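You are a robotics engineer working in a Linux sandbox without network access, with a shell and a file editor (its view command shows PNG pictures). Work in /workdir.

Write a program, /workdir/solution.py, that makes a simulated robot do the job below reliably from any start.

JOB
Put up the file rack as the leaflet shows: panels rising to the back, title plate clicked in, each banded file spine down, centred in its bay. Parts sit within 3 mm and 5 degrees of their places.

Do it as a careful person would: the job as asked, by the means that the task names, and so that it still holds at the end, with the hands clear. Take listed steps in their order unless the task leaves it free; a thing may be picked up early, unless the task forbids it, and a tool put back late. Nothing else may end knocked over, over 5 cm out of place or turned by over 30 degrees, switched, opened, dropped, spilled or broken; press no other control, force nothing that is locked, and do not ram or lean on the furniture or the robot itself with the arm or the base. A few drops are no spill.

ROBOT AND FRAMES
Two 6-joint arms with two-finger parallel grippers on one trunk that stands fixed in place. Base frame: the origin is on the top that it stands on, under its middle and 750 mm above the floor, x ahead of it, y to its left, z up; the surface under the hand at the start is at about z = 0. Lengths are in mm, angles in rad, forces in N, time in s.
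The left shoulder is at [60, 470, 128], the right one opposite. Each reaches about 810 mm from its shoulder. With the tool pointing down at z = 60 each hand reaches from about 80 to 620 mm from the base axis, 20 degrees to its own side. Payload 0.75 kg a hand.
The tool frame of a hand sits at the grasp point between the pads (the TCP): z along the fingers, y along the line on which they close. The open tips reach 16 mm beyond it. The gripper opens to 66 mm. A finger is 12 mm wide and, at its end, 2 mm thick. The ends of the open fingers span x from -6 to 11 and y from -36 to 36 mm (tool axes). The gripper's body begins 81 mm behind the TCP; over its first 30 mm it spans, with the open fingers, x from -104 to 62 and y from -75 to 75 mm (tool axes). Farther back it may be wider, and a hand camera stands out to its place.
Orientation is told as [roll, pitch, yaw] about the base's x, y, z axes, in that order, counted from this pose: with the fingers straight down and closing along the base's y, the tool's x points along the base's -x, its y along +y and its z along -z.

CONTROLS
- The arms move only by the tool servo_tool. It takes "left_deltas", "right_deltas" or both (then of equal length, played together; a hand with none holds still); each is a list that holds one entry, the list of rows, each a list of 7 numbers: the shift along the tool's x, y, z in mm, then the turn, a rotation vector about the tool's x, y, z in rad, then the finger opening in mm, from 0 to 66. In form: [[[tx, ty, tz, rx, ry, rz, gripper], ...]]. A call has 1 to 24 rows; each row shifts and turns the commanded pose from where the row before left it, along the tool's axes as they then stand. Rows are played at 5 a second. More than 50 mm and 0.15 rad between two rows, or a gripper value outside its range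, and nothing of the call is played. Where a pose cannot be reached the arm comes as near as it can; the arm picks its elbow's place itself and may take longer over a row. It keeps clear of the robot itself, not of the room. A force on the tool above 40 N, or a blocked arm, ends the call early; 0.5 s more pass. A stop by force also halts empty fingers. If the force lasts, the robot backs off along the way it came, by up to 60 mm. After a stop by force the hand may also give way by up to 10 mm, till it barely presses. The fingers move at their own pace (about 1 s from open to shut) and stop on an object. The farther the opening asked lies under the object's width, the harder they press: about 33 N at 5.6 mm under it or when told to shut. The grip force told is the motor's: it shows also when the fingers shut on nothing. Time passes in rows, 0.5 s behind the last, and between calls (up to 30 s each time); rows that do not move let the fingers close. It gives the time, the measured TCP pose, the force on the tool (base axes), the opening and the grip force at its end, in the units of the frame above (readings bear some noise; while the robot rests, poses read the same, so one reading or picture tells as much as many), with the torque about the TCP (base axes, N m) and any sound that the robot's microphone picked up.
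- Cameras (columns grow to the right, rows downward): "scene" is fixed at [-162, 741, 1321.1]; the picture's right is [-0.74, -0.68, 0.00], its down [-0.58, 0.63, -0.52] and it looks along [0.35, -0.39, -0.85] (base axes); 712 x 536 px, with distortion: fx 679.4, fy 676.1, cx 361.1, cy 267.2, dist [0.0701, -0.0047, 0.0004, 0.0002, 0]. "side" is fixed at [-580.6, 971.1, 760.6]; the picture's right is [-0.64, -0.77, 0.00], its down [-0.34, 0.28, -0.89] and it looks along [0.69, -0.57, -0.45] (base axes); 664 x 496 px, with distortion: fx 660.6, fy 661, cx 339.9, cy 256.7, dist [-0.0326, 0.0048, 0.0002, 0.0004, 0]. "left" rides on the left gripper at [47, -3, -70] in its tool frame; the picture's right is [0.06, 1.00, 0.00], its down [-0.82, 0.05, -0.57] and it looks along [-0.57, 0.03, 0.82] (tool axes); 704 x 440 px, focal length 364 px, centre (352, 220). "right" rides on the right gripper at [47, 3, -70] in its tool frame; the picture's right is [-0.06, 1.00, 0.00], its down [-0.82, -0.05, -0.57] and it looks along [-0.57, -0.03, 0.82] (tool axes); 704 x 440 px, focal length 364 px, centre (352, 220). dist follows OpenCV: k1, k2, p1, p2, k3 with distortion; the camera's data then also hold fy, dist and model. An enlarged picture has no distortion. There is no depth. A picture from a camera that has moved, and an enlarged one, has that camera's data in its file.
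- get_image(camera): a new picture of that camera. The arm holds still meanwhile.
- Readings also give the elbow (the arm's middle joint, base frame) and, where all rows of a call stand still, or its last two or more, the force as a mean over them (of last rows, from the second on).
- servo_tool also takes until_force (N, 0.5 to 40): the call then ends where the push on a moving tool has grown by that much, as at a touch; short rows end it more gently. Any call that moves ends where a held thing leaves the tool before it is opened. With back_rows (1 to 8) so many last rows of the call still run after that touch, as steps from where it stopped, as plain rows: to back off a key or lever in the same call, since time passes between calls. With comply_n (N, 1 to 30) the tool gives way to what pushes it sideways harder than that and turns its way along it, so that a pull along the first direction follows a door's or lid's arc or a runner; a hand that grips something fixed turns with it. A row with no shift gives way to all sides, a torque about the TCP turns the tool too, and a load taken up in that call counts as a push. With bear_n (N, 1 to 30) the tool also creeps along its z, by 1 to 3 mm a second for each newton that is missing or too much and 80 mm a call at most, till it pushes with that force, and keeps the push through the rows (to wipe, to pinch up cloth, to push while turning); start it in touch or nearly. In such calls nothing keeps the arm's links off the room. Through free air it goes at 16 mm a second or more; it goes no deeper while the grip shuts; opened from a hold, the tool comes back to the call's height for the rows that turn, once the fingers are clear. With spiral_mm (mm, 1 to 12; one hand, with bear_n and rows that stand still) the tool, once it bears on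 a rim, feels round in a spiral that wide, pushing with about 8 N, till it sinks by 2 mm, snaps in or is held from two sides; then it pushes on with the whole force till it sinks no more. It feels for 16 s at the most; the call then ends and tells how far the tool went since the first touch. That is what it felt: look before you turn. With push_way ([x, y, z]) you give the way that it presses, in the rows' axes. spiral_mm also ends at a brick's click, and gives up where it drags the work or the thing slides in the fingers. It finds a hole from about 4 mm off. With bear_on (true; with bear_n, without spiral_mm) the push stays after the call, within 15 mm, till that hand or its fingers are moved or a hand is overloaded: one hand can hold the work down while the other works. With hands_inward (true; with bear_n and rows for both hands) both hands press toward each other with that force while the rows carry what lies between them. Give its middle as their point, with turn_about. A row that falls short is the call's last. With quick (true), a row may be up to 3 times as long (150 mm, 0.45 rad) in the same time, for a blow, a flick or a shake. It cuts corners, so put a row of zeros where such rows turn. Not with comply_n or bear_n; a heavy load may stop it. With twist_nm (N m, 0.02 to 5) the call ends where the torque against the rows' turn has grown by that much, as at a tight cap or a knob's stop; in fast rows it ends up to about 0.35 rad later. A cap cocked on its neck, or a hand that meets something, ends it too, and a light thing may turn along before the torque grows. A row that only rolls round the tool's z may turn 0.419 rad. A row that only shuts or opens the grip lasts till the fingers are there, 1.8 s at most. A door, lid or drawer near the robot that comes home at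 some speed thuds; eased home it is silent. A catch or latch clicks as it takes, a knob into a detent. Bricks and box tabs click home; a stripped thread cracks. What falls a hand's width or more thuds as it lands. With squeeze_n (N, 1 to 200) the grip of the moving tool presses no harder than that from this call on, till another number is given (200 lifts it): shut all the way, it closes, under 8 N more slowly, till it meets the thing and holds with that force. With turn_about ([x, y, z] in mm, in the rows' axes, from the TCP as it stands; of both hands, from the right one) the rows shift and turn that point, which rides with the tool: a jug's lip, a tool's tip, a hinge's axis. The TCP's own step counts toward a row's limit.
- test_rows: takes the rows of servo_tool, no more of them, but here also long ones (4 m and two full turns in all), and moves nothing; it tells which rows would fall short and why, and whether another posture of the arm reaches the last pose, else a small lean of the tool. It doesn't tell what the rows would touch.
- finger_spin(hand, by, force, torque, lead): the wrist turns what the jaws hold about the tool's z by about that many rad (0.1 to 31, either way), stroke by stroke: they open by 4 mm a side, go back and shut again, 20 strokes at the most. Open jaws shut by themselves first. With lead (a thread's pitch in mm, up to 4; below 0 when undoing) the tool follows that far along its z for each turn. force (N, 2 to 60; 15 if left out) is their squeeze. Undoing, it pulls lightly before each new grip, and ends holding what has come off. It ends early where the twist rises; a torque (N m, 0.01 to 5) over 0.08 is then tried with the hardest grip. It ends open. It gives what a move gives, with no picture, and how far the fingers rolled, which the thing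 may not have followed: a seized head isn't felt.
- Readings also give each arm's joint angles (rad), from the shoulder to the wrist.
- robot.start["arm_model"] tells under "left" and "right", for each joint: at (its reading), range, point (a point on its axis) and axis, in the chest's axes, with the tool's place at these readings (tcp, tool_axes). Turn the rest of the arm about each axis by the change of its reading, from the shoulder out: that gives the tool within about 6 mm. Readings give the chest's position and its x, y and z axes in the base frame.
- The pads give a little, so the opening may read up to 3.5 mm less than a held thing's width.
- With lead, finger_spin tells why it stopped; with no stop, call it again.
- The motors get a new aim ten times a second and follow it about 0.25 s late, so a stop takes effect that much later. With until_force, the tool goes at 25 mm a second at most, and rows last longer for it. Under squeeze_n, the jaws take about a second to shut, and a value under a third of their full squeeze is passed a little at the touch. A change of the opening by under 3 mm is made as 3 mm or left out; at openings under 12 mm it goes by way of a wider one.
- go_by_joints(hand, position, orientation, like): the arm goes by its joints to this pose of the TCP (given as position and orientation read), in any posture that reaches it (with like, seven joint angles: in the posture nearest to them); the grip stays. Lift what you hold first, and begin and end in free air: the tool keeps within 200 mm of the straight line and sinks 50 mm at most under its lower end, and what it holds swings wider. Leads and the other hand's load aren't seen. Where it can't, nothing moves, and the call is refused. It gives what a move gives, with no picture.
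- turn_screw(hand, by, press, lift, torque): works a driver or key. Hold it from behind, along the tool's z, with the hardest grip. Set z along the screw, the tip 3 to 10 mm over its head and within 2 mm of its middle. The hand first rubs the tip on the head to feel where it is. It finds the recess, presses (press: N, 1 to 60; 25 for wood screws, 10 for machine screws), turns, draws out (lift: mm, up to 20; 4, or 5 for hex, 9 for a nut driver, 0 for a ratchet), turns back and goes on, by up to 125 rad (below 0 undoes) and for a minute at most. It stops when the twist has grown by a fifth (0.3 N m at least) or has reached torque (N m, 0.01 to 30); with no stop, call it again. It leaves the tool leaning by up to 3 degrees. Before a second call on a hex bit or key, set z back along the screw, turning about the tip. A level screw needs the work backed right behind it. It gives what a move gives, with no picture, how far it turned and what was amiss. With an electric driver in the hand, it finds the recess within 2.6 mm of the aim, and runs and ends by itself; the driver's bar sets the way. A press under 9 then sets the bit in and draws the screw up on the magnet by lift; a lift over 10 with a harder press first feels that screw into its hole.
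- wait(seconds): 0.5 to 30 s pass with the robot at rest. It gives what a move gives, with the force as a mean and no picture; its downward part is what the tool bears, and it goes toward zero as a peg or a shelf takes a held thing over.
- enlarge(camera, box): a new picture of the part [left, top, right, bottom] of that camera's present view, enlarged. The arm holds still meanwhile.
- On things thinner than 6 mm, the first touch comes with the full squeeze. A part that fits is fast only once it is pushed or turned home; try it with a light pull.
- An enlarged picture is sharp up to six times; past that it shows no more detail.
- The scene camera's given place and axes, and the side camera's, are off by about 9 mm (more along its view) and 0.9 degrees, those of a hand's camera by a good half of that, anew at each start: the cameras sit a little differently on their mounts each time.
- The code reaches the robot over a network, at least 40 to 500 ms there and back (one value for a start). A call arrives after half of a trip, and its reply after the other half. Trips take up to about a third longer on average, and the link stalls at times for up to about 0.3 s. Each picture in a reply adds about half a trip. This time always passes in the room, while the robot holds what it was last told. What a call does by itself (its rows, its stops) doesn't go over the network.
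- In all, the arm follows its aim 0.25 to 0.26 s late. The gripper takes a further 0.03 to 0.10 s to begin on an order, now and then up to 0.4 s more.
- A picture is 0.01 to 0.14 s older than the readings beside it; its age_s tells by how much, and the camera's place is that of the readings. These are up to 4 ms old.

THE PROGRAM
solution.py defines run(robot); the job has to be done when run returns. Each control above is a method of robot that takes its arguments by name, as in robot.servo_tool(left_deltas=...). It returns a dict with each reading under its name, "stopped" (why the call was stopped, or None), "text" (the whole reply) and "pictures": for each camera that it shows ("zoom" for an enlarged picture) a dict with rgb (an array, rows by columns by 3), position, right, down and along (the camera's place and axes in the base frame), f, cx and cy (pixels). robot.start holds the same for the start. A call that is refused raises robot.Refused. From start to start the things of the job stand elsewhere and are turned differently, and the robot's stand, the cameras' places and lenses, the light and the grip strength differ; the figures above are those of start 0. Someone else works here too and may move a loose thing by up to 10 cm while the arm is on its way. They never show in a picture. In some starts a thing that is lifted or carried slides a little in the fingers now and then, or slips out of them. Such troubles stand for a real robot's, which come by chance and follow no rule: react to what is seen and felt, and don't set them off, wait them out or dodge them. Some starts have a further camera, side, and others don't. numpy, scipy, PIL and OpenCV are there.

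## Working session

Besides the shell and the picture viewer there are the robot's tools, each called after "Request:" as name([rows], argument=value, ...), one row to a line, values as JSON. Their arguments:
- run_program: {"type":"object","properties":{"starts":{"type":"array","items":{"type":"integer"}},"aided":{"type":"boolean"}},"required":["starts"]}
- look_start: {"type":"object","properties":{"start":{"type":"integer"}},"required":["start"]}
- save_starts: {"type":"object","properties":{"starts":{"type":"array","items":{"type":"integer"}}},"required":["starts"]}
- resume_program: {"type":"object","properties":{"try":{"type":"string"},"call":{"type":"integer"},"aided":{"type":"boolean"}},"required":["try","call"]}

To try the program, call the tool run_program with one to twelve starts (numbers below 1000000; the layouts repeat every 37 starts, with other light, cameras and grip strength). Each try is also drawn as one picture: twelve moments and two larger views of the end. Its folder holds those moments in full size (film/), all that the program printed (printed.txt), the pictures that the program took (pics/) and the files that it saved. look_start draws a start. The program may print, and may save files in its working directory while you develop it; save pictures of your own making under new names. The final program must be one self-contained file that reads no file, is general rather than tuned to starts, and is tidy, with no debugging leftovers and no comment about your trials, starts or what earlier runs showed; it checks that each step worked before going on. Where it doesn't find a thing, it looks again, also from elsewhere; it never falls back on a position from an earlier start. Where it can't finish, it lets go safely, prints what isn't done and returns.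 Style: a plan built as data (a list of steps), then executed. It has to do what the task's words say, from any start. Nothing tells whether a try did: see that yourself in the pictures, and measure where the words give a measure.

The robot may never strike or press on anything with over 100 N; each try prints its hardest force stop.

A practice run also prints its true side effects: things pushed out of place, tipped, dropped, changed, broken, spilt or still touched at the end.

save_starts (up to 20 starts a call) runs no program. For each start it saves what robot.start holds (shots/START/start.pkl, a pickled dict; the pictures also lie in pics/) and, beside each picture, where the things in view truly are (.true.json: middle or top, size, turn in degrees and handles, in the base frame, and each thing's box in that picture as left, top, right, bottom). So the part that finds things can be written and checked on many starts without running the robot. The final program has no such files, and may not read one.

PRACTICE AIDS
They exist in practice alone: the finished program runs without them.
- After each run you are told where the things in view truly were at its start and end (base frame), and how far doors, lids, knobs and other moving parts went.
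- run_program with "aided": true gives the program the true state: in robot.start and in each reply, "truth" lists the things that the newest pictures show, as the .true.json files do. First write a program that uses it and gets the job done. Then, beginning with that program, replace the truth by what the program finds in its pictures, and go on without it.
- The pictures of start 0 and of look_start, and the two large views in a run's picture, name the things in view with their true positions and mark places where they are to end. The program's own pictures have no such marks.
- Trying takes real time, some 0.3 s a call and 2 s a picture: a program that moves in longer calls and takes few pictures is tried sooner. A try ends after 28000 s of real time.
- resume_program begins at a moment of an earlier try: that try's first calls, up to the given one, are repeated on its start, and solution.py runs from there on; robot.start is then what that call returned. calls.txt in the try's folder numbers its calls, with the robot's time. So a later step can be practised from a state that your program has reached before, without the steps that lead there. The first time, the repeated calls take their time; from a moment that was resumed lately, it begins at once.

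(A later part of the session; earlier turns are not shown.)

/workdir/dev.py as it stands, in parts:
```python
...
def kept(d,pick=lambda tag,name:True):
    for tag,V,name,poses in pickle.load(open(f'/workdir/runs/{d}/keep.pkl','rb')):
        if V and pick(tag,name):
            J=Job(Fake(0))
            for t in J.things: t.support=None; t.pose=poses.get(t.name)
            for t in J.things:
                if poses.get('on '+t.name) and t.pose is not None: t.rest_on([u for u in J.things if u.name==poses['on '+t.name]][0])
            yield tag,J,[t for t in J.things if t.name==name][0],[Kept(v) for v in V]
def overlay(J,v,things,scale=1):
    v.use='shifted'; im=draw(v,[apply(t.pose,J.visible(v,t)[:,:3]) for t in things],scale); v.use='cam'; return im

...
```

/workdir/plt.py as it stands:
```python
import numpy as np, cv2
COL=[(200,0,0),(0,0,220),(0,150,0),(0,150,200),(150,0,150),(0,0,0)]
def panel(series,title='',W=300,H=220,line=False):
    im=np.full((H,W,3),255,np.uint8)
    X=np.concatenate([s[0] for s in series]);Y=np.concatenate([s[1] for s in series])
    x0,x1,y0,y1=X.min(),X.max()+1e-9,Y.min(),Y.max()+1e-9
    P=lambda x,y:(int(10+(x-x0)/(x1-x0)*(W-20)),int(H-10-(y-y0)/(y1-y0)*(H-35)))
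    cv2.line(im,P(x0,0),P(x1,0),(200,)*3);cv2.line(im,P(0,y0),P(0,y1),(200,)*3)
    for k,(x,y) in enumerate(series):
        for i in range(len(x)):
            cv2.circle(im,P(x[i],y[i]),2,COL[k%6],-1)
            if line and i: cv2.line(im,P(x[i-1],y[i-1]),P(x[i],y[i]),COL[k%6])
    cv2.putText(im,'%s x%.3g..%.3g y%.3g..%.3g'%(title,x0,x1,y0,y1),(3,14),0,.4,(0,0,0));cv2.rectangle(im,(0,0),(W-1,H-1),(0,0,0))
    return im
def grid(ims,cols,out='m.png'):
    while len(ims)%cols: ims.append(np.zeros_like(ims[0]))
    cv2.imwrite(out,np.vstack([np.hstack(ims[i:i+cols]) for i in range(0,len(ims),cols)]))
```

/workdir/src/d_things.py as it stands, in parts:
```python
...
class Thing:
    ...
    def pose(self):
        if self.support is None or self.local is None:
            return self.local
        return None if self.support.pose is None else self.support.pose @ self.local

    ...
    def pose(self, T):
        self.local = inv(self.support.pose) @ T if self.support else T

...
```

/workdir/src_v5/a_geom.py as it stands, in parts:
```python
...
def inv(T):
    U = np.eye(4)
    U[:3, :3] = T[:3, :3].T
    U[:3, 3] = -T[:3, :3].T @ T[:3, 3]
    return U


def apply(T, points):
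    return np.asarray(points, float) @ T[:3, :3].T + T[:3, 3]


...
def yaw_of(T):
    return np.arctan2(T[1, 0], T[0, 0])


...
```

```bash
cd /workdir && sed -n 1,330p src/h_job.py
```

```text
# ---------------------------------------------------------------- the job

# Where the right camera watches from: its place and its aim, counted from the base, its yaw in
# degrees, and the opening of the fingers that leaves the most to be seen.
POSTS = {"panel": ((-210, -130, 340), (30, 0, 60), 20, 66), "title": ((-240, -150, 220), (-104, 0, 35), 45, 66),
         "lean": ((40, -190, 380), (40, 0, 90), 90, 66), "file": ((-250, -110, 330), (-45, -10, 105), 10, 0)}
STANDING = np.array([4, 4, 0.1, 0.4 * DEG, 0.02 * DEG, 1 * DEG])
PANEL_GRIPS = ((0, -10), (0, -20), (-20, -20), (-35, -20), (-35, -30))
LEAN = 2.6 * DEG
WIGGLE = (1, 2, 3, 4, 2, 0, -1, -2, -3, -4, -2, 0)


class Job(Survey):
    """The steps of putting up the rack. The left hand sets the parts in while the right one watches."""

    # ---- measuring

    def fault(self, part):
        """How far the middle of a part is from its place: shift and turn in the axes of that place."""
        middle = shift(z=part.height / 2)
        return to_vector(inv(self.base.pose @ part.home @ middle) @ part.pose @ middle)

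    def foot(self, part):
        """Where the left end of a plate's foot is, counted from its place."""
        end = np.array([-min(part.length / 2, 60), 0, 0])
        return apply(inv(self.base.pose @ part.home) @ part.pose, end) - end

    def sits(self, plate):
        fault = self.fault(plate)
        return abs(fault[[0, 2]]).max() < 3.5 and abs(fault[1]) < 5 and norm(fault[3:]) < 4.5 * DEG

    def seat(self, part):
        """Take it that a part rests in its place on the base, as nearly where it was seen as it can."""
        fault = self.fault(part)
        lean = shift(z=10) @ turn("x", LEAN * np.clip(np.round(fault[3] / LEAN), -1, 1)) @ shift(z=-10)
        foot = (inv(self.base.pose @ part.home) @ part.pose)[:2, 3]
        part.support = self.base
        part.local = part.home @ (flat_pose(*foot, fault[5]) if part.kind == "file" else lean)

    def measure_rack(self, views, freedoms):
        """Measure the base with all that has been put on it, and these further things."""
        riders = [part for part in self.riders(self.base) if part not in freedoms]
        settled = [part.local for part in riders]
        shares = self.measure(views, {self.base: ON_DESK, **dict.fromkeys(riders, SETTLED), **freedoms})
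        for part, local in zip(riders, settled):
            part.local = local
        return shares

    def take_post(self, kind):
        """Bring the right camera to where it sees a part go in, and see where the base stands now."""
        eye, target, yaw, opening = POSTS[kind]
        for _ in range(3):
            self.turn_to(self.right, apply(self.base.pose, eye), apply(self.base.pose, target), yaw * DEG)
            if self.right.opening != opening:
                self.right.grip(opening)
            view, before = self.shoot(self.right), self.base.pose
            shares = self.measure_rack([view], {})
            NOTE('post', self, self.base, shares, [view] if shares[self.base] < 0.75 else [])  # DEV
            if shares[self.base] > 0.75:
                return
            self.locate([view], self.base, on_desk(before), (112, 112, 32 * DEG), (8, 8, 4 * DEG))
            shares = self.measure_rack([view], {})
            NOTE('POST', self, self.base, shares, [view])  # DEV
            if shares[self.base] < 0.5:
                self.base.pose, eye = before, np.add(eye, (-20, 40, 50))
            elif way_length(before, self.base.pose) < 15:
                return
        raise Trouble("the base is not to be seen")

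    def watch(self, part, spans, freedom):
        """Measure a part that is at or over its place against the base. Gives how far off it was thought to be."""
        views, before = [self.shoot(self.right, thing.corners) for thing in (part, self.base)], part.pose
        self.follow_up(views, part, spans)
        shares = self.measure_rack(views, {part: freedom})
        NOTE('watch', self, part, shares, views)  # DEV
        if shares[part] < 0.75 or shares[self.base] < 0.5:
            part.pose = before
            raise Trouble(f"the {part.name} or the base is not where it should be")
        return way_length(before, part.pose)

    def watch_load(self):
        """Measure how the left hand's load sits in the fingers, where it may have slid."""
        arm, part = self.left, self.left.load
        arm.take(part, centred(arm.in_hand))
        try:
            return self.watch(part, (24, 24, 0, 0, 16 * DEG), IN_HAND)
        finally:
            arm.in_hand = inv(arm.pose) @ part.pose

    def check_plate(self, plate):
        """See that a plate sits in its slot. Gives what is left of its fault."""
        plate.support, plate.local = self.base, plate.home
        self.watch(plate, (0, 0, 8 * (plate.height > 120), 0, 0), SETTLED + [1, 0, 3, 0, 1 * DEG, 0])
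        if not self.sits(plate):
            raise Trouble(f"the {plate.name} does not sit in its slot")
        fault = self.fault(plate)
        self.seat(plate)
        return fault

    # ---- looking again

    def seek_at_home(self, part, _):
        part.support = part.local = None
        self.take_post(part.kind)
        part.pose = self.base.pose @ part.home @ shift(z=0 if part.kind == "file" else 8)
        self.watch(part, (32, 0, 12, 8, 0) if part.kind == "file" else (16, 12, 12, 0, 12 * DEG), IN_HAND)
        part.rest_on(self.base)

    def seek_on_desk(self, file, attempt):
        file.support, file.local = None, self.spot()
        views = [self.look(self.left, apply(file.pose, (x, y + 20 * attempt, 430)), apply(file.pose, (0, 0, 200)),
                           -90 * DEG) for x, y in ((260, -60), (200, -160))]
        self.locate(views, file, on_desk(file.pose), (120, 120, 30 * DEG), (6, 12, 3 * DEG))
        shares = self.measure(views, {file: STANDING})
        NOTE('desk', self, file, shares, views)  # DEV
        if shares[file] < 0.7:
            raise Trouble(f"the {file.name} does not stand before the rack")

    def seek(self, part, attempt):
        """Look for a part that no hand holds at each place where it may stand, the nearest one first."""
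        places = {self.seek_at_home: self.base.pose @ part.home, self.find_part: part.source.pose @ part.stored}
        if part.kind == "file":
            places[self.seek_on_desk] = self.spot()
        last, support = part.pose, part.support
        self.rest(self.left)
        for look in sorted(places, key=lambda look: dist(places[look][:2, 3], last[:2, 3])):
            with suppress(Trouble):
                return look(part, attempt - 1)
        part.support = support
        part.pose = last
        raise Trouble(f"the {part.name} is not to be found")

    # ---- handling

    def reach_for(self, arm, part, grip, opening):
        """Put the open fingers round a part, with the tool at `grip` in the part's frame."""
        arm.grip(opening)
        self.travel(arm, part.pose @ shift(z=45) @ grip)
        if part.support is not self.base:
            view = self.shoot(arm)
            self.locate([view], part, on_desk(part.pose), (12, 0, 3 * DEG), (2, 2, 1 * DEG))
            row = [file for file in self.riders(self.stand) if len(self.visible(view, file)) > 40]
            shares = self.measure([view], dict.fromkeys([part, *row], IN_SLOT * [1, 1, 1, 0.3, 1, 1]))
            NOTE('hover %s' % np.array(list(shares.values())), self, part, shares, [view])  # DEV
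            if shares[part] < 0.7 or (part.support is self.stand and min(shares.values()) < 0.3):
                raise Trouble(f"the {part.name} is not where it was")
        arm.go(part.pose @ shift(z=27) @ grip, pace=15, within=1.2)
        arm.go(part.pose @ grip, pace=15, within=1.2)

    def grasp(self, arm, part, grip, opening):
        self.reach_for(arm, part, grip, opening)
        arm.grip(0)
        if not -2.5 < arm.gap - part.thickness < 1.5:
            self.release(arm, opening)
            raise Trouble(f"the {part.name} is not between the fingers")
        part.rest_on(None)
        arm.take(part, centred(inv(arm.pose) @ part.pose))

    def holding(self, arm, pose):
        """The tool pose at which the arm's load has this pose."""
        return pose @ inv(arm.in_hand)

    def lift(self, arm, height, pace):
        arm.go(shift(z=height) @ arm.pose, pace=pace)

    def release(self, arm, *openings):
        arm.take(None, None)
        for opening in openings:
            arm.grip(opening)
        arm.go(shift(z=50) @ arm.pose, pace=15)

    def over_home(self, part, height, along=0.0, tilt=0.0, aside=0.0):
        """The left tool's pose with the part over its place, tilted about the left end of its foot."""
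        end = shift(-min(part.length / 2, 60))
        return self.holding(self.left, self.base.pose @ part.home @ shift(along, aside, height)
                            @ end @ turn("y", -tilt * DEG) @ inv(end))

    def enter_slot(self, plate):
        """Put one corner of the held plate's foot into its slot, then the rest of the foot."""
        arm, rim = self.left, BASE_TOP - plate.home[2, 3]
        for _ in range(3):
            for height in (28, 16, 16):
                arm.go(self.over_home(plate, rim + height, 4, 4), pace=12)
                if self.watch_load() < 8:
                    break
            arm.go(self.over_home(plate, rim + 3, 4, 4), pace=10, within=0.6)
            c0 = self.foot(plate)  # DEV
            arm.go(self.over_home(plate, rim - 5, 4, 4), pace=8, free=False)
            c1 = self.foot(plate)  # DEV
            if self.foot(plate)[2] > rim - 2.5:
                arm.feel([self.over_home(plate, rim - 5, 4, 4, aside) for aside in WIGGLE])
            print('    enter', c0, c1, self.foot(plate))  # DEV
            if self.foot(plate)[2] < rim - 2.5:
                arm.go(*(self.over_home(plate, rim - depth, along, tilt)
                         for depth, along, tilt in ((5, -2.5, 4), (6, -2.5, 2), (9, -1, 0))), pace=5, free=False)
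                return
        raise Trouble(f"the {plate.name} does not find its slot")

    def press_home(self, tool_at):
        """Press ever harder, the left tool going to `tool_at(depth)`, until a click is heard."""
        for depth in range(4, 25, 4):
            if not self.left.clicked:
                self.left.go(tool_at(depth), pace=8, free=False)
                print('    press', depth, self.left.pose[2, 3].round(1), self.left.force)  # DEV
        self.left.go(self.left.pose, free=False)

    # ---- the base

    def base_goal(self):
        """Where the base is to stand: as it was found, or as far left of that as its files need at the stand."""
        ends = apply(inv(self.stand.pose) @ self.first_place, [(x, -180, 0) for x in (-50, 90)])
        return shift(y=np.clip(132 - ends[:, 1].min(), 0, 42)) @ self.first_place

    def base_grip(self, way):
        """A free arm that reaches the bar between the base's middle slots all the way, and its grip."""
        for pitch, (arm, side) in product((0, -20, -35), ((self.left, 1), (self.right, -1))):
            grip = tool_pose((0, 20 * side, BASE_TOP + 9), -90 * DEG * side, pitch * DEG)
            if not arm.load and all(arm.reaches(shift(*part * way, 35) @ self.base.pose @ grip, 0.15)
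                                    for part in (0, 1)):
                return arm, grip
        return None, None

    def make_room(self, attempt):
        """Slide the base to where it is to stand, if it is not there and can still be held by its middle."""
        if attempt:
            self.take_post("panel")
        way, slack = (self.base_goal() - self.base.pose)[:2, 3], (8, 12, 20, np.inf)[attempt]
        arm, grip = self.base_grip(way)
        if (way[1] < slack and norm(way) < slack + 15) or len(self.riders(self.base)) > 1 or not arm:
            return
        self.rest(self.other(arm))
        arm.grip(38)
        self.travel(arm, shift(z=35) @ self.base.pose @ grip)
        view = self.shoot(arm)
        shares = self.measure_rack([view], {})
        NOTE('room', self, self.base, shares, [view])  # DEV
        if shares[self.base] < 0.7:
            self.rest(arm)
            raise Trouble("the base is not where it was")
        goal = self.base.pose @ grip
        arm.go(shift(z=11) @ goal, pace=10, within=0.7)
        arm.go(shift(z=-2) @ goal, pace=6, free=False)
        print('    room', way, (arm.pose - goal)[:3, 3])  # DEV
        if (arm.pose - goal)[2, 3] > 3:
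            arm.feel([shift(x, 0, -2) @ goal for x in WIGGLE])
        arm.grip(0)
        start, held = arm.pose, 28 < arm.gap < 36
        if held:
            arm.go(shift(*way) @ start, pace=10, free=False)
            arm.go(shift(*2 * way - (arm.pose - start)[:2, 3]) @ start, pace=10, free=False)
            print('    room', arm.gap, (arm.pose - start)[:3, 3])  # DEV
            self.base.pose = shift(*(arm.pose - start)[:2, 3]) @ self.base.pose
            arm.go(arm.pose, free=False)
        self.release(arm, 38)
        self.rest(arm)
        self.take_post("panel")
        if not held or dist(self.base_goal()[:2, 3], self.base.pose[:2, 3]) > 12:
            raise Trouble("the base has not come along")

    # ---- the plates

    def plate_grip(self, plate):
        """The grip nearest to the middle of a plate's top with which the left arm reaches well to its place."""
        if plate is self.title:
            return tool_pose((0, 0, plate.height + 3))
        grips = [tool_pose((x, 0, plate.height - 7), 0, pitch * DEG) for x, pitch in PANEL_GRIPS]
        over = self.base.pose @ plate.home @ shift(20, 0, 60)
        return next((grip for grip in grips if self.left.reaches(over @ grip, 0.25)), grips[-1])

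    def put_plate(self, plate, attempt):
        """Take a panel or the title plate from where it stands and set it into its slot."""
        arm = self.left
        if attempt and not arm.load:
            self.seek(plate, attempt)
            if self.sits(plate):
                return self.check_plate(plate)
        if not arm.load:
            in_holder = plate.support is self.holder
            self.grasp(arm, plate, self.plate_grip(plate), 24 if plate is self.title else 34)
            self.lift(arm, 25, 10)
            if in_holder and plate is not self.title:
                self.lift(arm, 140, 30)
        if attempt:
            self.make_room(attempt)
        self.take_post(plate.kind)
        hover = self.over_home(plate, 55)
        if arm.miss(hover) > 60:
            self.travel(arm, hover, [[shift(-30, 100, 110) @ hover, shift(-10, 30, 60) @ hover]] * (plate.height > 50))
        self.enter_slot(plate)
        if plate is self.title:
            arm.clicked = False
            self.press_home(lambda depth: self.over_home(plate, -depth))
            self.release(arm, 16)
        else:
            arm.go(self.over_home(plate, -3), pace=8, free=False)
            print('    in', self.foot(plate))  # DEV
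            self.release(arm, 10, 24)
        self.check_plate(plate)

    def click_title(self, _):
        """If the title plate has not clicked in yet, press it home with the shut fingertips."""
        arm, title = self.left, self.title
        if arm.clicked:
            return
        self.take_post("title")
        self.check_plate(title)
        top = tool_pose(apply(title.pose, (0, 0, title.height + 16)), yaw_of(self.base.pose) - 45 * DEG)
        arm.grip(0)
        self.travel(arm, shift(z=25) @ top)
        arm.go(shift(z=3) @ top, pace=10, within=0.6)
        self.press_home(lambda depth: shift(z=-depth) @ top)
        self.release(arm)
        if self.check_plate(title)[2] > 1.2 and not arm.clicked:
            raise Trouble("the title plate does not click in")

    def straighten(self, _):
        """Stand up again those panels that lean so far in their slots that their middles are out of place."""
        arm = self.left
        self.travel(arm, self.base.pose @ tool_pose((-20, 200, 300), -90 * DEG, -20 * DEG))
        self.take_post("lean")
        for panel in self.panels[:2]:
            for _ in range(6):
                if abs(self.check_plate(panel)[1]) < 1.8:
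                    break
                panel.local = panel.home
                self.reach_for(arm, panel, shift(z=5) @ self.plate_grip(panel), 26)
                arm.grip(0)
                self.release(arm, 10, 22)
```

```bash
cd /workdir && sed -n '331,$p' src/h_job.py
```

```text
                self.travel(arm, self.base.pose @ tool_pose((20, 200, 300), -90 * DEG, -20 * DEG))

    # ---- the files

    def spot(self):
        """The free place on the desk, before the rack, where a file changes hands."""
        x = np.clip(self.base.corners[:, 0].min() - 45, 80, 112)
        return flat_pose(x, self.base.pose[1, 3] / 2 + 20, 90 * DEG)

    def fetch_file(self, file, attempt):
        """With the right hand, stand a file on the free desk before the rack, turned as it will go in."""
        arm, spot = self.right, self.spot()
        self.rest(self.left)
        if attempt and not arm.load:
            self.seek(file, attempt)
            if file.support is not self.stand:
                return self.rest(arm)
        if not arm.load:
            self.grasp(arm, file, tool_pose((0, 0, file.height - 6), 0, -35 * DEG), 33)
            lifted = [self.holding(arm, file.pose @ shift(x, 0, z)) for x, z in ((-5, 15), (-40, 60))]
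            arm.go(lifted[0], pace=10)
            arm.go(lifted[1], pace=20)
        start = self.stand.pose @ file.stored
        y, between = apply(start, (-200, 0, 0))[1], (apply(start, (-200, 0, 0))[1] + spot[1, 3]) / 2
        high = [start @ shift(-70, 0, 170), start @ shift(-100, 0, 275),
                flat_pose(200, y, yaw_of(start) / 2 + 45 * DEG) @ shift(z=280),
                flat_pose(115, between, 90 * DEG) @ shift(z=200)]
        low = [start @ shift(-170, 0, 65), flat_pose(70, y - 30, 30 * DEG) @ shift(z=70),
               flat_pose(95, between, 65 * DEG) @ shift(z=70)]
        ways = [high, low] if way_length(file.pose, start) < 150 else []
        self.travel(arm, self.holding(arm, spot @ shift(z=30)),
                    [[self.holding(arm, pose) for pose in way] for way in ways], 30)
        arm.go(self.holding(arm, spot @ shift(z=10)), pace=12, within=1.5)
        arm.go(self.holding(arm, spot @ shift(z=-6)), pace=8, free=False)
        print('    stand', fv(to_vector(inv(spot) @ file.pose)))  # DEV
        file.pose = flat_pose(*file.pose[:2, 3], yaw_of(file.pose))
        self.release(arm, 60)
        self.rest(arm)

    def put_file(self, file, attempt):
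        """With the left hand, take a file from the desk and stand it in the middle of its bay."""
        arm = self.left
        if attempt and not arm.load:
            self.seek(file, attempt)
        if not arm.load:
            opening = 27 if file.support is self.base else 60
            self.grasp(arm, file, tool_pose((0, 0, file.height - 6), np.pi, -35 * DEG), opening)
            self.lift(arm, 20, 10)
        height = max(panel.height for panel in self.panels if abs(panel.home[0, 3] - file.home[0, 3]) < 30)
        if abs(self.fault(file)[1]) > 12 or self.fault(file)[2] > height - 30:
            along = min(range(0, 300, 20), key=lambda along: not arm.reaches(self.over_home(file, height, along), 0.1))
            hover = self.over_home(file, height, along)
            self.travel(arm, hover, [[shift(0, along, height + 30) @ arm.pose, shift(-80, 0, 20) @ hover]], 30)
            self.take_post("file")
            arm.go(self.over_home(file, height - 10, along), pace=10, within=1.5)
            arm.go(self.over_home(file, height - 60, along), self.over_home(file, 40, 20), pace=18)
        else:
            self.take_post("file")
        if self.watch_load() > 8:
            arm.go(self.over_home(file, 20), pace=12)
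            self.watch_load()
        for _ in range(4):
            arm.go(self.over_home(file, 5), pace=8, within=0.6)
            arm.go(self.over_home(file, -4), pace=6, free=False)
            print('    down', fv(self.fault(file)))  # DEV
            if self.off_centre(file) < 1.1:
                break
        self.release(arm, 27)
        if self.off_centre(file) > 1.8 + 0.4 * attempt:
            raise Trouble(f"the {file.name} does not stand in the middle of its bay")

    def off_centre(self, file):
        """Measure how far a file that stands in its bay is from the middle of it."""
        self.seat(file)
        self.watch(file, (8, 0, 0, 4, 0), STANDING)
        self.seat(file)
        return dist(file.local[:2, 3], file.home[:2, 3])

    # ---- ending, and getting out of trouble

    def clear_hands(self, _):
        self.rest(self.left)
        self.rest(self.right)

    def recover(self):
        """See what each hand still holds, and draw it up a little if it is close to something."""
        for arm in (self.left, self.right):
            with suppress(Trouble):
                arm.grip(arm.opening)
            if arm.load and abs(arm.gap - arm.load.thickness) > 3:
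                arm.take(None, None)
            with suppress(Trouble):
                if not arm.load and arm.opening < 12:
                    arm.grip(min(arm.gap + 12, 66))
                if self.room(arm, [arm.angles + arm.offset])[0] < 15:
                    arm.go(shift(z=40) @ arm.pose, pace=15, free=False)
            if arm.load:
                arm.load.rest_on(None)

    def give_up(self):
        """Put down what the hands hold, where it came from if there is a way there, and clear them."""
        for arm in (self.left, self.right):
            if part := arm.load:
                with suppress(Trouble):
                    place = (self.spot() if arm is self.left and part.kind == "file"
                             else part.source.pose @ part.stored)
                    self.travel(arm, self.holding(arm, shift(z=55) @ place), pace=20)
                with suppress(Trouble):
                    arm.go(shift(z=-part.pose[2, 3]) @ arm.pose, pace=6, free=False, until_force=12)
                with suppress(Trouble):
                    self.release(arm, part.thickness + 12)
            with suppress(Trouble):
                self.rest(arm)


def make_plan(job):
    """The steps in the leaflet's order: what is to be done, and the action that takes the attempt's number."""
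    plan = [("find the base", job.get_bearings), ("find the files", job.find_files),
            ("find the panels", job.find_panels), ("find the title plate", partial(job.find_part, job.title)),
            ("mark off the rest of the desk", job.fence)]
    for plate in [*job.panels, job.title]:
        plan += [("make room for the files", job.make_room)] * (plate in job.panels[:2])
        plan += [(f"put in the {plate.name}", partial(job.put_plate, plate))]
    plan += [("click the title plate in", job.click_title), ("straighten the panels", job.straighten)]
    for file in job.files:
        plan += [(f"fetch the {file.name}", partial(job.fetch_file, file)),
                 (f"put in the {file.name}", partial(job.put_file, file))]
    return plan + [("clear the hands", job.clear_hands)]


def carry_out(job, name, action, attempts=4):
    for attempt in range(attempts):
        print('==', name, attempt, job.robot.n, job.left.reply['time'], round(time.process_time()))  # DEV
        try:
            action(attempt)
            return True
        except Trouble as trouble:
            print(f"Could not {name}: {trouble}.")
            job.recover()
    return False


def run(robot):
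    robot = Rec(robot)  # DEV
    job = Job(robot)
    plan = make_plan(job)
    for k, (name, action) in enumerate(plan):
        if not carry_out(job, name, action):
            job.give_up()
            print("Not done:", "; ".join(name for name, _ in plan[k:]))
            return
    print("The rack is put up.")
```

```bash
cd /workdir && cat dev.py && cat t1.py && cat ed.py && cat dry.py | head -150 && cat dryall.sh && nproc && ls runs | tail -20
```

```text
import glob,pickle,json,os
src=''.join(open(f).read() for f in sorted(glob.glob('/workdir/src/[a-x]*.py')))
exec(compile(src,'src','exec'))
class Fake:
    Refused=RuntimeError
    def __init__(s,n): s.start=pickle.load(open(f'/workdir/shots/{n}/start.pkl','rb'))
import time
def dataset(d):
    st,V,tr=pickle.load(open(f'/workdir/runs/{d}/views.pkl','rb'))
    rb=Fake(0); rb.start=st; A={s:Arm(rb,s) for s in ('left','right')}; out=[]
    for tag,side,gap,p in V:
        A[side].gap=gap; v=View(p,A[side]); v.tag=tag; out.append(v)
    return A,out,tr
def draw(v,items,scale=1,mask=False):
    im=np.ascontiguousarray(v.rgb.astype(np.uint8)[...,::-1])
    if mask: im[v.free==0]//=2
    im=cv2.resize(im,None,fx=scale,fy=scale,interpolation=cv2.INTER_CUBIC)
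    for k,P in enumerate(items):
        for u in (v.project(apply(inv(v.pose),P))+.5)*scale-.5:
            if abs(u).max()<5000: cv2.circle(im,(int(u[0]*16),int(u[1]*16)),12,[(0,255,0),(255,0,255),(255,255,0),(0,0,255),(0,255,255)][k%5],-1,cv2.LINE_AA,4)
    return im
from plt import grid
def calibrated(d):
    A,V,tr=dataset(d); f=f'/workdir/runs/{d}/cal.pkl'; base=make_base()
    if not os.path.exists(f):
        for a in A.values(): calibrate_mount(a,[v for v in V if v.arm is a])
        c=tr['slotted rack base']['centre']; Z=[]
        for v in V:
            if v.tag in('base','find'):
                sh,P,e=sight_base(v,base,flat_pose(c[0]+10,c[1]-20,0),72); print(round(sh,2),end=' ')
                if sh>.75: Z.append((v,P,e))
        B,sh=calibrate_joints(Z); print(sh,B[:2,3]-c[:2])
        pickle.dump((B,[(a.offset,a.mount) for a in A.values()]),open(f,'wb'))
    base.pose,Q=pickle.load(open(f,'rb'))
    for a,(o,m) in zip(A.values(),Q): a.offset,a.mount=o,m
    for v in V: v.free=v.beside_fingers()
    return A,V,tr,base
DS=['011_start20','011_start26','011_start32','011_start1','011_start23']
class Sim(Fake):
    """kinematic stand-in: follows rows exactly"""
    def __init__(s,n):
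        Fake.__init__(s,n); s.arms={k:Arm(s,k) for k in ('left','right')}; s.rows=0
    def servo_tool(s,**k):
        r={'stopped':None,'text':''}
        for side,a in s.arms.items():
            for row in k.get(side+'_deltas',[[]])[0]:
                a.aim=a.aim@to_pose(row[:6]); a.gap=row[6]; s.rows+=1; q=a.ik(a.aim)
                a.angles=np.clip(a.angles,q+a.lag_terms(q,np.ones(6))@a.lag,q+a.lag_terms(q,-np.ones(6))@a.lag)
            q=a.angles; r[side+'_joint angles']=np.insert(q*(1 if side=='right' else a.MIRROR),2,0); r[side+'_position']=a.fk(q)[:3,3]; r[side+'_finger_gap']=a.gap; r[side+'_force']=[0,0,0]
        return r
def truth(s):
    T={}
    for f in glob.glob(f'/workdir/shots/{s}/pics/*.true.json'):
        for t in json.load(open(f))['things']: T[t['name']]=t
    return T
def tpose(T,name,z=0):
    t=[t for n,t in T.items() if n.startswith(name)][0]; return flat_pose(*t['centre'][:2],(t['yaw']+90)*DEG)@shift(z=z)
STARTS=sorted(map(int,os.listdir('/workdir/shots')))
class Loose(View):
    def __init__(s,d): s.__dict__.update(d); s.images={'free':s.mask}
    pose=property(lambda s:s.__dict__.get('shifted',s.cam))
def keep(d): return [(k[0],[Loose(v) for v in k[1]],*k[2:]) for k in pickle.load(open(f'/workdir/runs/{d}/keep.pkl','rb'))]
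class Kept(View):
    def __init__(s,d):
        s.__dict__.update(d); s.free=np.unpackbits(d['mask'])[:s.size.prod()].reshape(s.size[::-1]); s.maps={}
        s.others=[(T,Solid(P)) for T,P in d['others']]; s.angles=to_vector(s.cam); s.use='cam'
    pose=property(lambda s:getattr(s,s.use))
def kept(d,pick=lambda tag,name:True):
    for tag,V,name,poses in pickle.load(open(f'/workdir/runs/{d}/keep.pkl','rb')):
        if V and pick(tag,name):
            J=Job(Fake(0))
            for t in J.things: t.support=None; t.pose=poses.get(t.name)
            for t in J.things:
                if poses.get('on '+t.name) and t.pose is not None: t.rest_on([u for u in J.things if u.name==poses['on '+t.name]][0])
            yield tag,J,[t for t in J.things if t.name==name][0],[Kept(v) for v in V]
def overlay(J,v,things,scale=1):
    v.use='shifted'; im=draw(v,[apply(t.pose,J.visible(v,t)[:,:3]) for t in things],scale); v.use='cam'; return im

from PIL import Image
def pics(run):
    out=[]
    for f in sorted(glob.glob(f'/workdir/runs/{run}/pics/*.png')):
        if '000_' in f: continue
        d=json.load(open(f[:-3]+'json')); d['rgb']=np.array(Image.open(f).convert('RGB')); d['side']='left' if 'left' in f[-12:] else 'right'; d['file']=f; out.append(d)
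    return out
def replay(run):
    n=int(run.split('start')[1]); rb=Fake(n); rb.truth=truth(n); J=Job(rb); it=iter(pics(run))
    def look(arm,*a):
        d=next(it); assert d['side']==arm.side; return View(d,arm)
    J.look=look; J.rest=lambda a:0
    return J
from dev import *
ims=[]
for run,tg,nm,ks in (('025_start63','watch','yellow',(0,)),('025_start38','watch','yellow',(0,)),('025_start55','watch','150',(1,))):
  L=[x for x in kept(run,lambda tag,name: tag==tg and nm in name)]
  for k in ks:
    tag,J,part,V=L[k]
    ims+=[overlay(J,v,[part,J.base]+J.panels,1) for v in V]
grid(ims,2)
def sub(f,a,b,n=1):
    s=open('/workdir/src/'+f).read(); assert s.count(a)>=1,(f,a); assert n==0 or s.count(a)==n,(f,a,s.count(a)); open('/workdir/src/'+f,'w').write(s.replace(a,b))
def cut(f,a,b,new):
    s=open('/workdir/src/'+f).read(); i=s.index(a); j=s.index(b,i) if b else len(s); open('/workdir/src/'+f,'w').write(s[:i]+new+s[j:])
from dev import *
import dev,sys,io,contextlib
dev.NOTE=lambda *a:0
SLIDE=float(os.environ.get('SLIDE',0)); MOVE=eval(os.environ.get('MOVE','None')); WHEN='put in the 170 mm panel'
class Dry(Job):
    def __init__(s,n,seed=0):
        rb=Sim(n); Job.__init__(s,rb); s.T=T=truth(n); r=np.random.default_rng(n+1000*seed)
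        for a in (s.left,s.right): a.offset=r.normal(size=6)*np.array([.7,.25,.3,2,1,2.5])*DEG
        s.log=[]; s.slid=[]; s.move=MOVE
    def shoot(s,*a): return None
    def locate(s,*a): return 1
    def measure(s,V,F,*a): return dict.fromkeys(F,1)
    def watch(s,part,*a):
        if part is s.left.load and part.kind=='panel' and SLIDE and part not in s.slid:
            s.slid.append(part); a=s.left; g=inv(a.in_hand)[:3,3]; a.in_hand=a.in_hand@shift(*g)@shift(z=-10)@turn('y',SLIDE*DEG)@shift(*-g)
            part.pose=a.pose@a.in_hand; return 20
        return 0
    def take_post(s,k):
        if s.now==WHEN and s.move is not None: s.base.pose=shift(*s.move)@s.base.pose; s.move=None
        Job.take_post(s,k)
    def plate_grip(s,p):
        g=Job.plate_grip(s,p)
        if p.height==170: s.grip=(int(g[0,3]),round(np.degrees(np.arcsin(g[0,2]))))
        return g
    def visible(s,*a): return []
    def spot_base(s,a): s.look(s.left,(210,240,390),(320,200,0)); return tpose(s.T,'slotted')
    def get_bearings(s,a):
        s.rest(s.right); near=s.spot_base(0)
        for arm in (s.left,s.right):
            for eye,yaw in STANDS[arm.side][:6]: s.look(arm,apply(near,eye),apply(near,(0,0,28)),yaw*DEG)
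            s.rest(arm)
        s.base.pose=s.first_place=near
    def find_files(s,a):
        P=[tpose(s.T,f.name.split()[0],8) for f in s.files]
        s.stand.pose=m=blend(P[0],P[3],.5)@shift(z=-8)
        for f,p in zip(s.files,P): f.pose=p; f.stored=f.local
        for y in (110,-110): s.look(s.right,apply(m,(-330,y,390)),apply(m,(-130,0,170)),yaw_of(m))
    def find_panels(s,a):
        s.holder.pose=tpose(s.T,'low ')@shift(-30,-88)
        for p,n in zip(s.panels,('tallest','tall ','medium','low ','lowest')): p.pose=tpose(s.T,n,5); p.stored=p.local
        s.look(s.left,apply(s.holder.pose,(-125,120,390)),apply(s.holder.pose,(5,60,95)))
    def plan(s,arm,poses,*fr):
        t=time.process_time(); p=Job.plan(s,arm,poses,*fr); t=time.process_time()-t
        if p is None or t>8: s.log.append('%s:%s%s%d'%(s.now,arm.side[0],'x' if p is None else '+',t))
        return p
def grip(arm,opening,**k):
    arm.opening=opening; arm.send([arm.aim]*2)
    if opening==0: arm.gap=arm.expect
Arm.grip=grip; Arm.expect=32
g0=Job.grasp
def grasp(s,arm,part,*a): arm.expect=part.thickness; g0(s,arm,part,*a); arm.expect=32
Job.grasp=grasp
if __name__=='__main__':
  for n in (STARTS[int(sys.argv[2])::2] if sys.argv[1]=='half' else map(int,sys.argv[1:])):
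    J=Dry(n); t=time.process_time(); res='ok'
    for J.now,step in make_plan(J):
        if os.environ.get('STOP','#') in J.now: break
        for k in range(3):
            try:
                with contextlib.redirect_stdout(io.StringIO()): step(k)
                break
            except Trouble as e: J.log.append(J.now+' '+str(e))
        else: res='FAIL'; break
    print(n,res,J.log,getattr(J,'grip',0),'cpu %d rows %d'%(time.process_time()-t,J.robot.rows),flush=True)
export OMP_NUM_THREADS=1 OPENBLAS_NUM_THREADS=1
python dry.py half 0 > o0.txt 2>&1 &
python dry.py half 1 > o1.txt 2>&1
wait; sort -n o0.txt o1.txt | grep -v 'ok \[\]' | cut -c1-260; cat o0.txt o1.txt | grep -c ' ok '
2
022_start26
022_start3
022_start32
022_start5
023_start1
023_start11
023_start18
023_start20
023_start26
023_start3
024_start38
024_start40
024_start48
024_start55
024_start57
024_start63
025_start38
025_start48
025_start55
025_start63
```

```bash
cd /workdir && cat runs/025_start48/dev.txt | cut -c1-170 | head -220
```

```text
== find the base 0 0 0.0 0
  cal [0.99 0.99 0.99 0.98 0.96 0.9  0.98 0.98 0.95] [-0.16  0.09 -0.06  0.37  0.29  1.84] [-0.11 -0.59  0.37  0.4  -0.59 -3.54]
  cal base err [-0.5 -0.5]
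== find the files 0 33 36.4 11
  files [0.08 0.05 0.01 0.1 ] [0.   0.79 0.88 0.89 0.93]
  found yellow err [-2.  -0.3 -0.4] t0
  found purple err [-2.1 -0.1 -0.3] t0
  found orange err [-1.  -0.2 -0.3] t0
  found blue f err [-2.1 -0.3 -0.5] t0
== find the panels 0 43 36.4 14
  panels (2, 3, 0, 4, 1) [0.99 0.97 0.98 0.95 0.95 0.98]
  found 170 mm err [ 0.1 -0.1  0. ] t4
  found 150 mm err [0.2 0.4 0.1] t0
  found 130 mm err [-0.4  0.1  0.1] t0
  found 110 mm err [0.4 0.5 0.1] t0
  found 90 mm  err [-0.2  0.2  0.2] t0
== find the title plate 0 51 103.4 16
  found title  sh 0.00/0.95 err [ 0.6 -0.7 -2.1] t0
== mark off the rest of the desk 0 55 116.3 20
== make room for the files 0 55 116.3 20
  room base sh 0.92/0.92 err [ 0.8 -1.1]
    room [ 0.   23.67] [-1.14 -1.67  1.96]
    room 33.1 [-2.58 23.07 -0.28]
  post base sh 0.95/0.95 err [0.  0.1]
== put in the 170 mm panel 0 76 154.3 20
  hover [0.98] 170 mm sh 0.00/0.98 err [ 0.6 -0.4 -0.3] t4
  post base sh 0.95/0.95 err [-0.1  0.1]
  watch 170 mm sh 0.96/0.94 err [ 0.1 -0.9  0.4] t4 fault [-3.03  1.1  51.45] [ 0.18 -3.75  0.28]
    enter [ 3.28  0.19 22.42] [ 4.21  0.65 19.85] [ 5.56  0.45 17.42]
    in [1.09 2.38 0.38]
  watch 170 mm sh 0.97/0.91 err [ 0.2 -0.3  0.5] t0 lean 0 fault [0.31 0.21 0.53] [-0.2   0.   -0.02]
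== make room for the files 0 104 211.0 22
== put in the 150 mm panel 0 104 211.0 22
  hover [1.] 150 mm sh 0.00/1.00 err [ 0.2  1.1 -0.3] t0
  post base sh 0.96/0.96 err [-0.4 -0.6]
  watch 150 mm sh 0.91/0.95 err [-0.5 -1.6  1.2] t4 fault [ 1.91  1.56 55.17] [ 0.37 -3.97  0.19]
    enter [ 3.17  0.74 22.26] [ 4.01  0.25 16.81] [ 4.01  0.25 16.81]
    in [1.98 1.26 1.76]
  watch 150 mm sh 0.94/0.96 err [-0.3 -1.3  1.9] t3 lean 03 fault [1.65 2.71 1.88] [-2.19  0.25  0.15]
== put in the 130 mm panel 0 132 262.4 23
  hover [0.98] 130 mm sh 0.00/0.98 err [ 0.1 -1.3 -0.2] t0
  post base sh 0.98/0.98 err [-0.1 -0.3]
  watch 130 mm sh 0.94/0.95 err [-0.8 -0.4  1.6] t4 fault [-1.76 -0.86 52.64] [ 0.06 -3.47 -0.16]
    enter [ 4.66  0.85 26.48] [ 4.9   0.04 16.55] [ 4.9   0.04 16.55]
    in [2.61 1.46 0.64]
  watch 130 mm sh 0.93/1.00 err [-0.2 -0.1  1.2] t2 lean 032 fault [0.84 1.85 1.16] [-1.65 -0.03 -0.02]
== put in the 110 mm panel 0 160 316.0 27
  hover [1.] 110 mm sh 0.00/1.00 err [ 1.1  0.8 -0.3] t0
  post base sh 0.97/0.97 err [-0.7 -0.4]
  watch 110 mm sh 0.93/0.98 err [-0.7  0.2  1. ] t4 fault [-1.99  0.32 50.05] [ 0.43 -3.44 -0.13]
    enter [ 4.52 -0.02 22.95] [ 4.78  0.67 14.89] [ 4.78  0.67 14.89]
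    in [0.71 0.75 0.33]
  watch 110 mm sh 0.93/1.00 err [-0.5  0.3  0. ] t0 lean 0320 fault [-0.04  0.53  0.02] [-0.43 -0.01 -0.08]
== put in the 90 mm panel 0 188 368.8 30
  hover [1.] 90 mm  sh 0.00/1.00 err [-0.7  0.6 -0.3] t0
  post base sh 0.96/0.96 err [-1.5 -0.2]
  watch 90 mm  sh 0.89/0.98 err [-0.1  0.8  1. ] t4 fault [-0.07 -1.06 52.04] [ 0.16 -3.56 -0.07]
    enter [ 4.53 -0.29 22.56] [ 4.95 -0.19 14.18] [ 4.95 -0.19 14.18]
    in [1.92 0.48 0.26]
  watch 90 mm  sh 0.94/1.00 err [-1.  -0.   0.6] t0 lean 03200 fault [0.68 0.05 0.57] [-0.05  0.17 -0.05]
== put in the title plate 0 212 415.8 33
  hover [0.8] title  sh 0.00/0.80 err [-0.8 -0.2 -1.5] t0
  post base sh 0.99/0.99 err [-0.3 -0.9]
  watch title  sh 0.93/1.00 err [ 0.6  2.2 -0.7] t4 fault [ 0.93  0.87 42.29] [ 0.47 -3.8   0.23]
    enter [ 4.21 -0.19 15.12] [4.01 0.55 6.13] [4.01 0.55 6.13]
   #233 ['heard: snap']
    press 4 52.1 [-2.6  9.5 10.1]
  watch title  sh 0.93/1.00 err [-0.2  1.1 -0.7] t0 lean 03000 fault [-0.88  0.08 -0.68] [-0.13  0.26 -0.07]
== click the title plate in 0 238 459.3 36
== straighten the panels 0 238 459.3 36
  post base sh 0.99/0.99 err [-1.   1.1]
  watch 170 mm sh 0.95/1.00 err [0.1 0.1 0.5] t0 lean 03000 fault [-0.2   0.14  0.47] [ 0.09 -0.2  -0.13]
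  watch 150 mm sh 0.96/0.98 err [-0.1  0.9 -0.6] t3 lean 03000 fault [-0.54  2.94 -0.63] [-2.49  0.08 -0.06]
  watch 150 mm sh 0.96/0.99 err [ 0.2  0.9 -0.7] t2 lean 02000 fault [-0.63  2.22 -0.68] [-1.84 -0.06 -0.04]
  watch 150 mm sh 0.97/0.99 err [-0.4  0.8 -1.1] t0 lean 00000 fault [-0.47 -0.38 -1.08] [ 0.04 -0.01 -0.07]
== fetch the yellow file 0 273 519.6 40
  hover [0.96 0.88 0.7 ] yellow sh 0.00/0.96 err [-0.6 -1.6  1. ] t0
    stand [ 5.26  1.03 -0.02] [ 0.09 -0.68 -0.14]
== put in the yellow file 0 293 525.1 55
  hover [1.] yellow sh 0.00/1.00 err [ 2.9 -0.8  0.2] t0
  post base sh 0.99/0.99 err [-1.7 -0.5]
  watch yellow sh 0.94/1.00 err [-0.2  0.3 -1.4] t0 fault [19.22  1.45 40.13] [ 0.04  0.64 -0.11]
    down [-0.55 -0.4  -0.45] [-0.24  0.11  0.09]
  watch yellow sh 0.99/0.85 err [-0.8  0.4 -1.5] t1 lean 00000 fault [-0.52 -0.24 -0.01] [-0.88 -0.01 -0.3 ]
    down [-0.44 -0.39 -0.7 ] [-0.46  0.42 -0.01]
  watch yellow sh 0.97/0.98 err [-0.2  0.  -0.5] t0 lean 00000 fault [-0.92  0.17 -0.01] [-0.26  0.    0.43]
  watch yellow sh 0.98/0.96 err [-0.  -0.1 -0.5] t0 lean 00000 fault [-1.06  0.99 -0.  ] [-0.28 -0.    0.48]
== fetch the purple file 0 331 652.5 58
  hover [0.83 0.81] purple sh 0.00/0.83 err [-1.1  0.4 -0.1] t0
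    stand [ 1.8  -1.29 -1.17] [-0.18 -0.36 -0.21]
== put in the purple file 0 353 658.0 62
  hover [0.92] purple sh 0.00/0.92 err [ 1.5 -0.   0.2] t0
  post base sh 0.99/0.99 err [-1.2 -0.8]
  watch purple sh 0.98/0.97 err [-0.5 -0.1  0.5] t0 fault [17.42  1.75 45.03] [-0.26  0.13 -0.16]
    down [-1.83  0.06  1.12] [-0.22  0.68 -0.2 ]
  watch purple sh 0.98/0.93 err [-0.2  0.1 -0.5] t0 lean 00000 fault [-0.36  0.21  0.01] [-0.42 -0.   -0.29]
  watch purple sh 0.98/0.95 err [-0.9  0.3 -0.5] t0 lean 00000 fault [-0.12 -0.14  0.  ] [-0.36 -0.   -0.28]
== fetch the orange file 0 383 762.7 65
  hover [0.81 0.64] orange sh 0.00/0.81 err [ 3.   0.7 -0.4] t0
    stand [ 2.88  1.62 -1.5 ] [ 0.32 -0.55 -0.29]
== put in the orange file 0 407 768.7 71
  hover [1.] orange sh 0.00/1.00 err [1.6 4.  0.1] t0
  post base sh 0.97/0.97 err [-1.6 -0.9]
  watch orange sh 0.97/0.99 err [0.7 0.2 0.9] t1 fault [13.19  0.49 39.36] [0.24 0.38 0.15]
    down [-3.04  0.05  0.99] [-0.17  0.53  0.18]
  watch orange sh 0.99/0.98 err [ 0.2  0.6 -0.5] t0 lean 00000 fault [-1.42 -0.26  0.02] [-0.09 -0.    0.13]
    down [-0.9   0.45 -0.03] [0.02 0.4  0.03]
  watch orange sh 0.98/0.97 err [ 0.2 -0.1 -0.5] t0 lean 00000 fault [-0.14  0.8   0.02] [-0.09 -0.   -0.13]
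  watch orange sh 1.00/0.97 err [ 0.5 -0.1 -0.5] t0 lean 00000 fault [-0.07  0.52  0.02] [ 0.06 -0.   -0.18]
== fetch the blue file 0 445 883.7 74
  hover [0.83] blue f sh 0.00/0.83 err [-2.2  0.7 -1.4] t0
    stand [ 3.52 -1.61 -0.81] [-0.32 -0.62 -0.22]
== put in the blue file 0 468 889.7 79
  hover [0.96] blue f sh 0.00/0.96 err [ 1.3 -1.  -1.7] t0
  post base sh 0.98/0.98 err [-1.6 -1. ]
  watch blue f sh 0.97/0.97 err [0.8 0.6 1.3] t1 fault [21.1  -0.47 41.82] [ 0.59  0.32 -0.34]
    down [-1.84 -0.25  0.71] [0.03 0.62 0.33]
  watch blue f sh 0.99/1.00 err [ 0.4  0.  -0.5] t0 lean 00000 fault [-0.47 -0.42  0.01] [-0.19 -0.    0.24]
  watch blue f sh 0.98/0.99 err [ 0.1  0.2 -0.5] t0 lean 00000 fault [-0.35 -1.1   0.02] [ 0.16 -0.    0.22]
== clear the hands 0 499 995.1 82
The rack is put up.
```

```bash
cd /workdir && cat > t1.py <<'EOF'
from dev import *
ims=[]
for run,tg,nm,ks in (('025_start48','watch','yellow',(0,)),('025_start48','watch','blue',(0,)),('025_start63','watch','yellow',(0,)),('025_start38','watch','yellow',(0,))):
  L=[x for x in kept(run,lambda tag,name: tag==tg and nm in name)]
  for k in ks:
    tag,J,part,V=L[k]
    v=V[0]
    print(run,nm,'eye',apply(inv(J.base.pose),v.pose[:3,3]).round(), 'base',J.base.pose[:2,3].round(), np.degrees(yaw_of(J.base.pose)).round(1), [w.f for w in V])
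    ims+=[overlay(J,v,[part,J.base]+J.panels,1) for v in V]
grid(ims,2)
EOF
python t1.py; grep -n -A12 "put in the yellow file 0" runs/025_start63/dev.txt | cut -c1-170
```

```text
025_start48 yellow eye [-249. -106.  335.] base [316.  32.] -0.6 [565.6, 648.3]
025_start48 blue eye [-250. -110.  329.] base [315.  31.] -0.8 [418.1, 653.6]
025_start63 yellow eye [-248. -108.  330.] base [315.  33.] -0.2 [561.8, 645.3]
025_start38 yellow eye [-249. -108.  330.] base [315. 150.] -0.1 [561.8, 655.2]
82:== put in the yellow file 0 278 460.2 43
83-  hover [1.  1.  0.9 1. ] yellow sh 0.00/1.00 err [-2.9  3.4  0.2] t0
84-  post base sh 0.92/0.92 err [-1.3 -2.9]
85-  watch yellow sh 0.92/0.60 err [-1.8  0.3  3.9] t1 fault [19.63  0.91 43.39] [-0.14 -0.65 -0.45]
86-Could not put in the yellow file: the yellow file or the base is not where it should be.
87-== put in the yellow file 1 299 560.1 44
88-  post base sh 0.91/0.91 err [-1.4 -2.7]
89-  watch yellow sh 0.91/0.00 err [-2.5  2.7  0.5] t1 fault [20.07  0.62 80.95] [-0.35 -0.36 -0.37]
90-Could not put in the yellow file: the yellow file or the base is not where it should be.
91-== put in the yellow file 2 306 565.9 45
92-  post base sh 0.94/0.94 err [-1.3 -2.7]
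93-  watch yellow sh 0.93/0.00 err [-1.6  2.   1. ] t1 fault [19.48 -0.31 81.46] [-0.36 -0.27 -0.38]
94-Could not put in the yellow file: the yellow file or the base is not where it should be.
```

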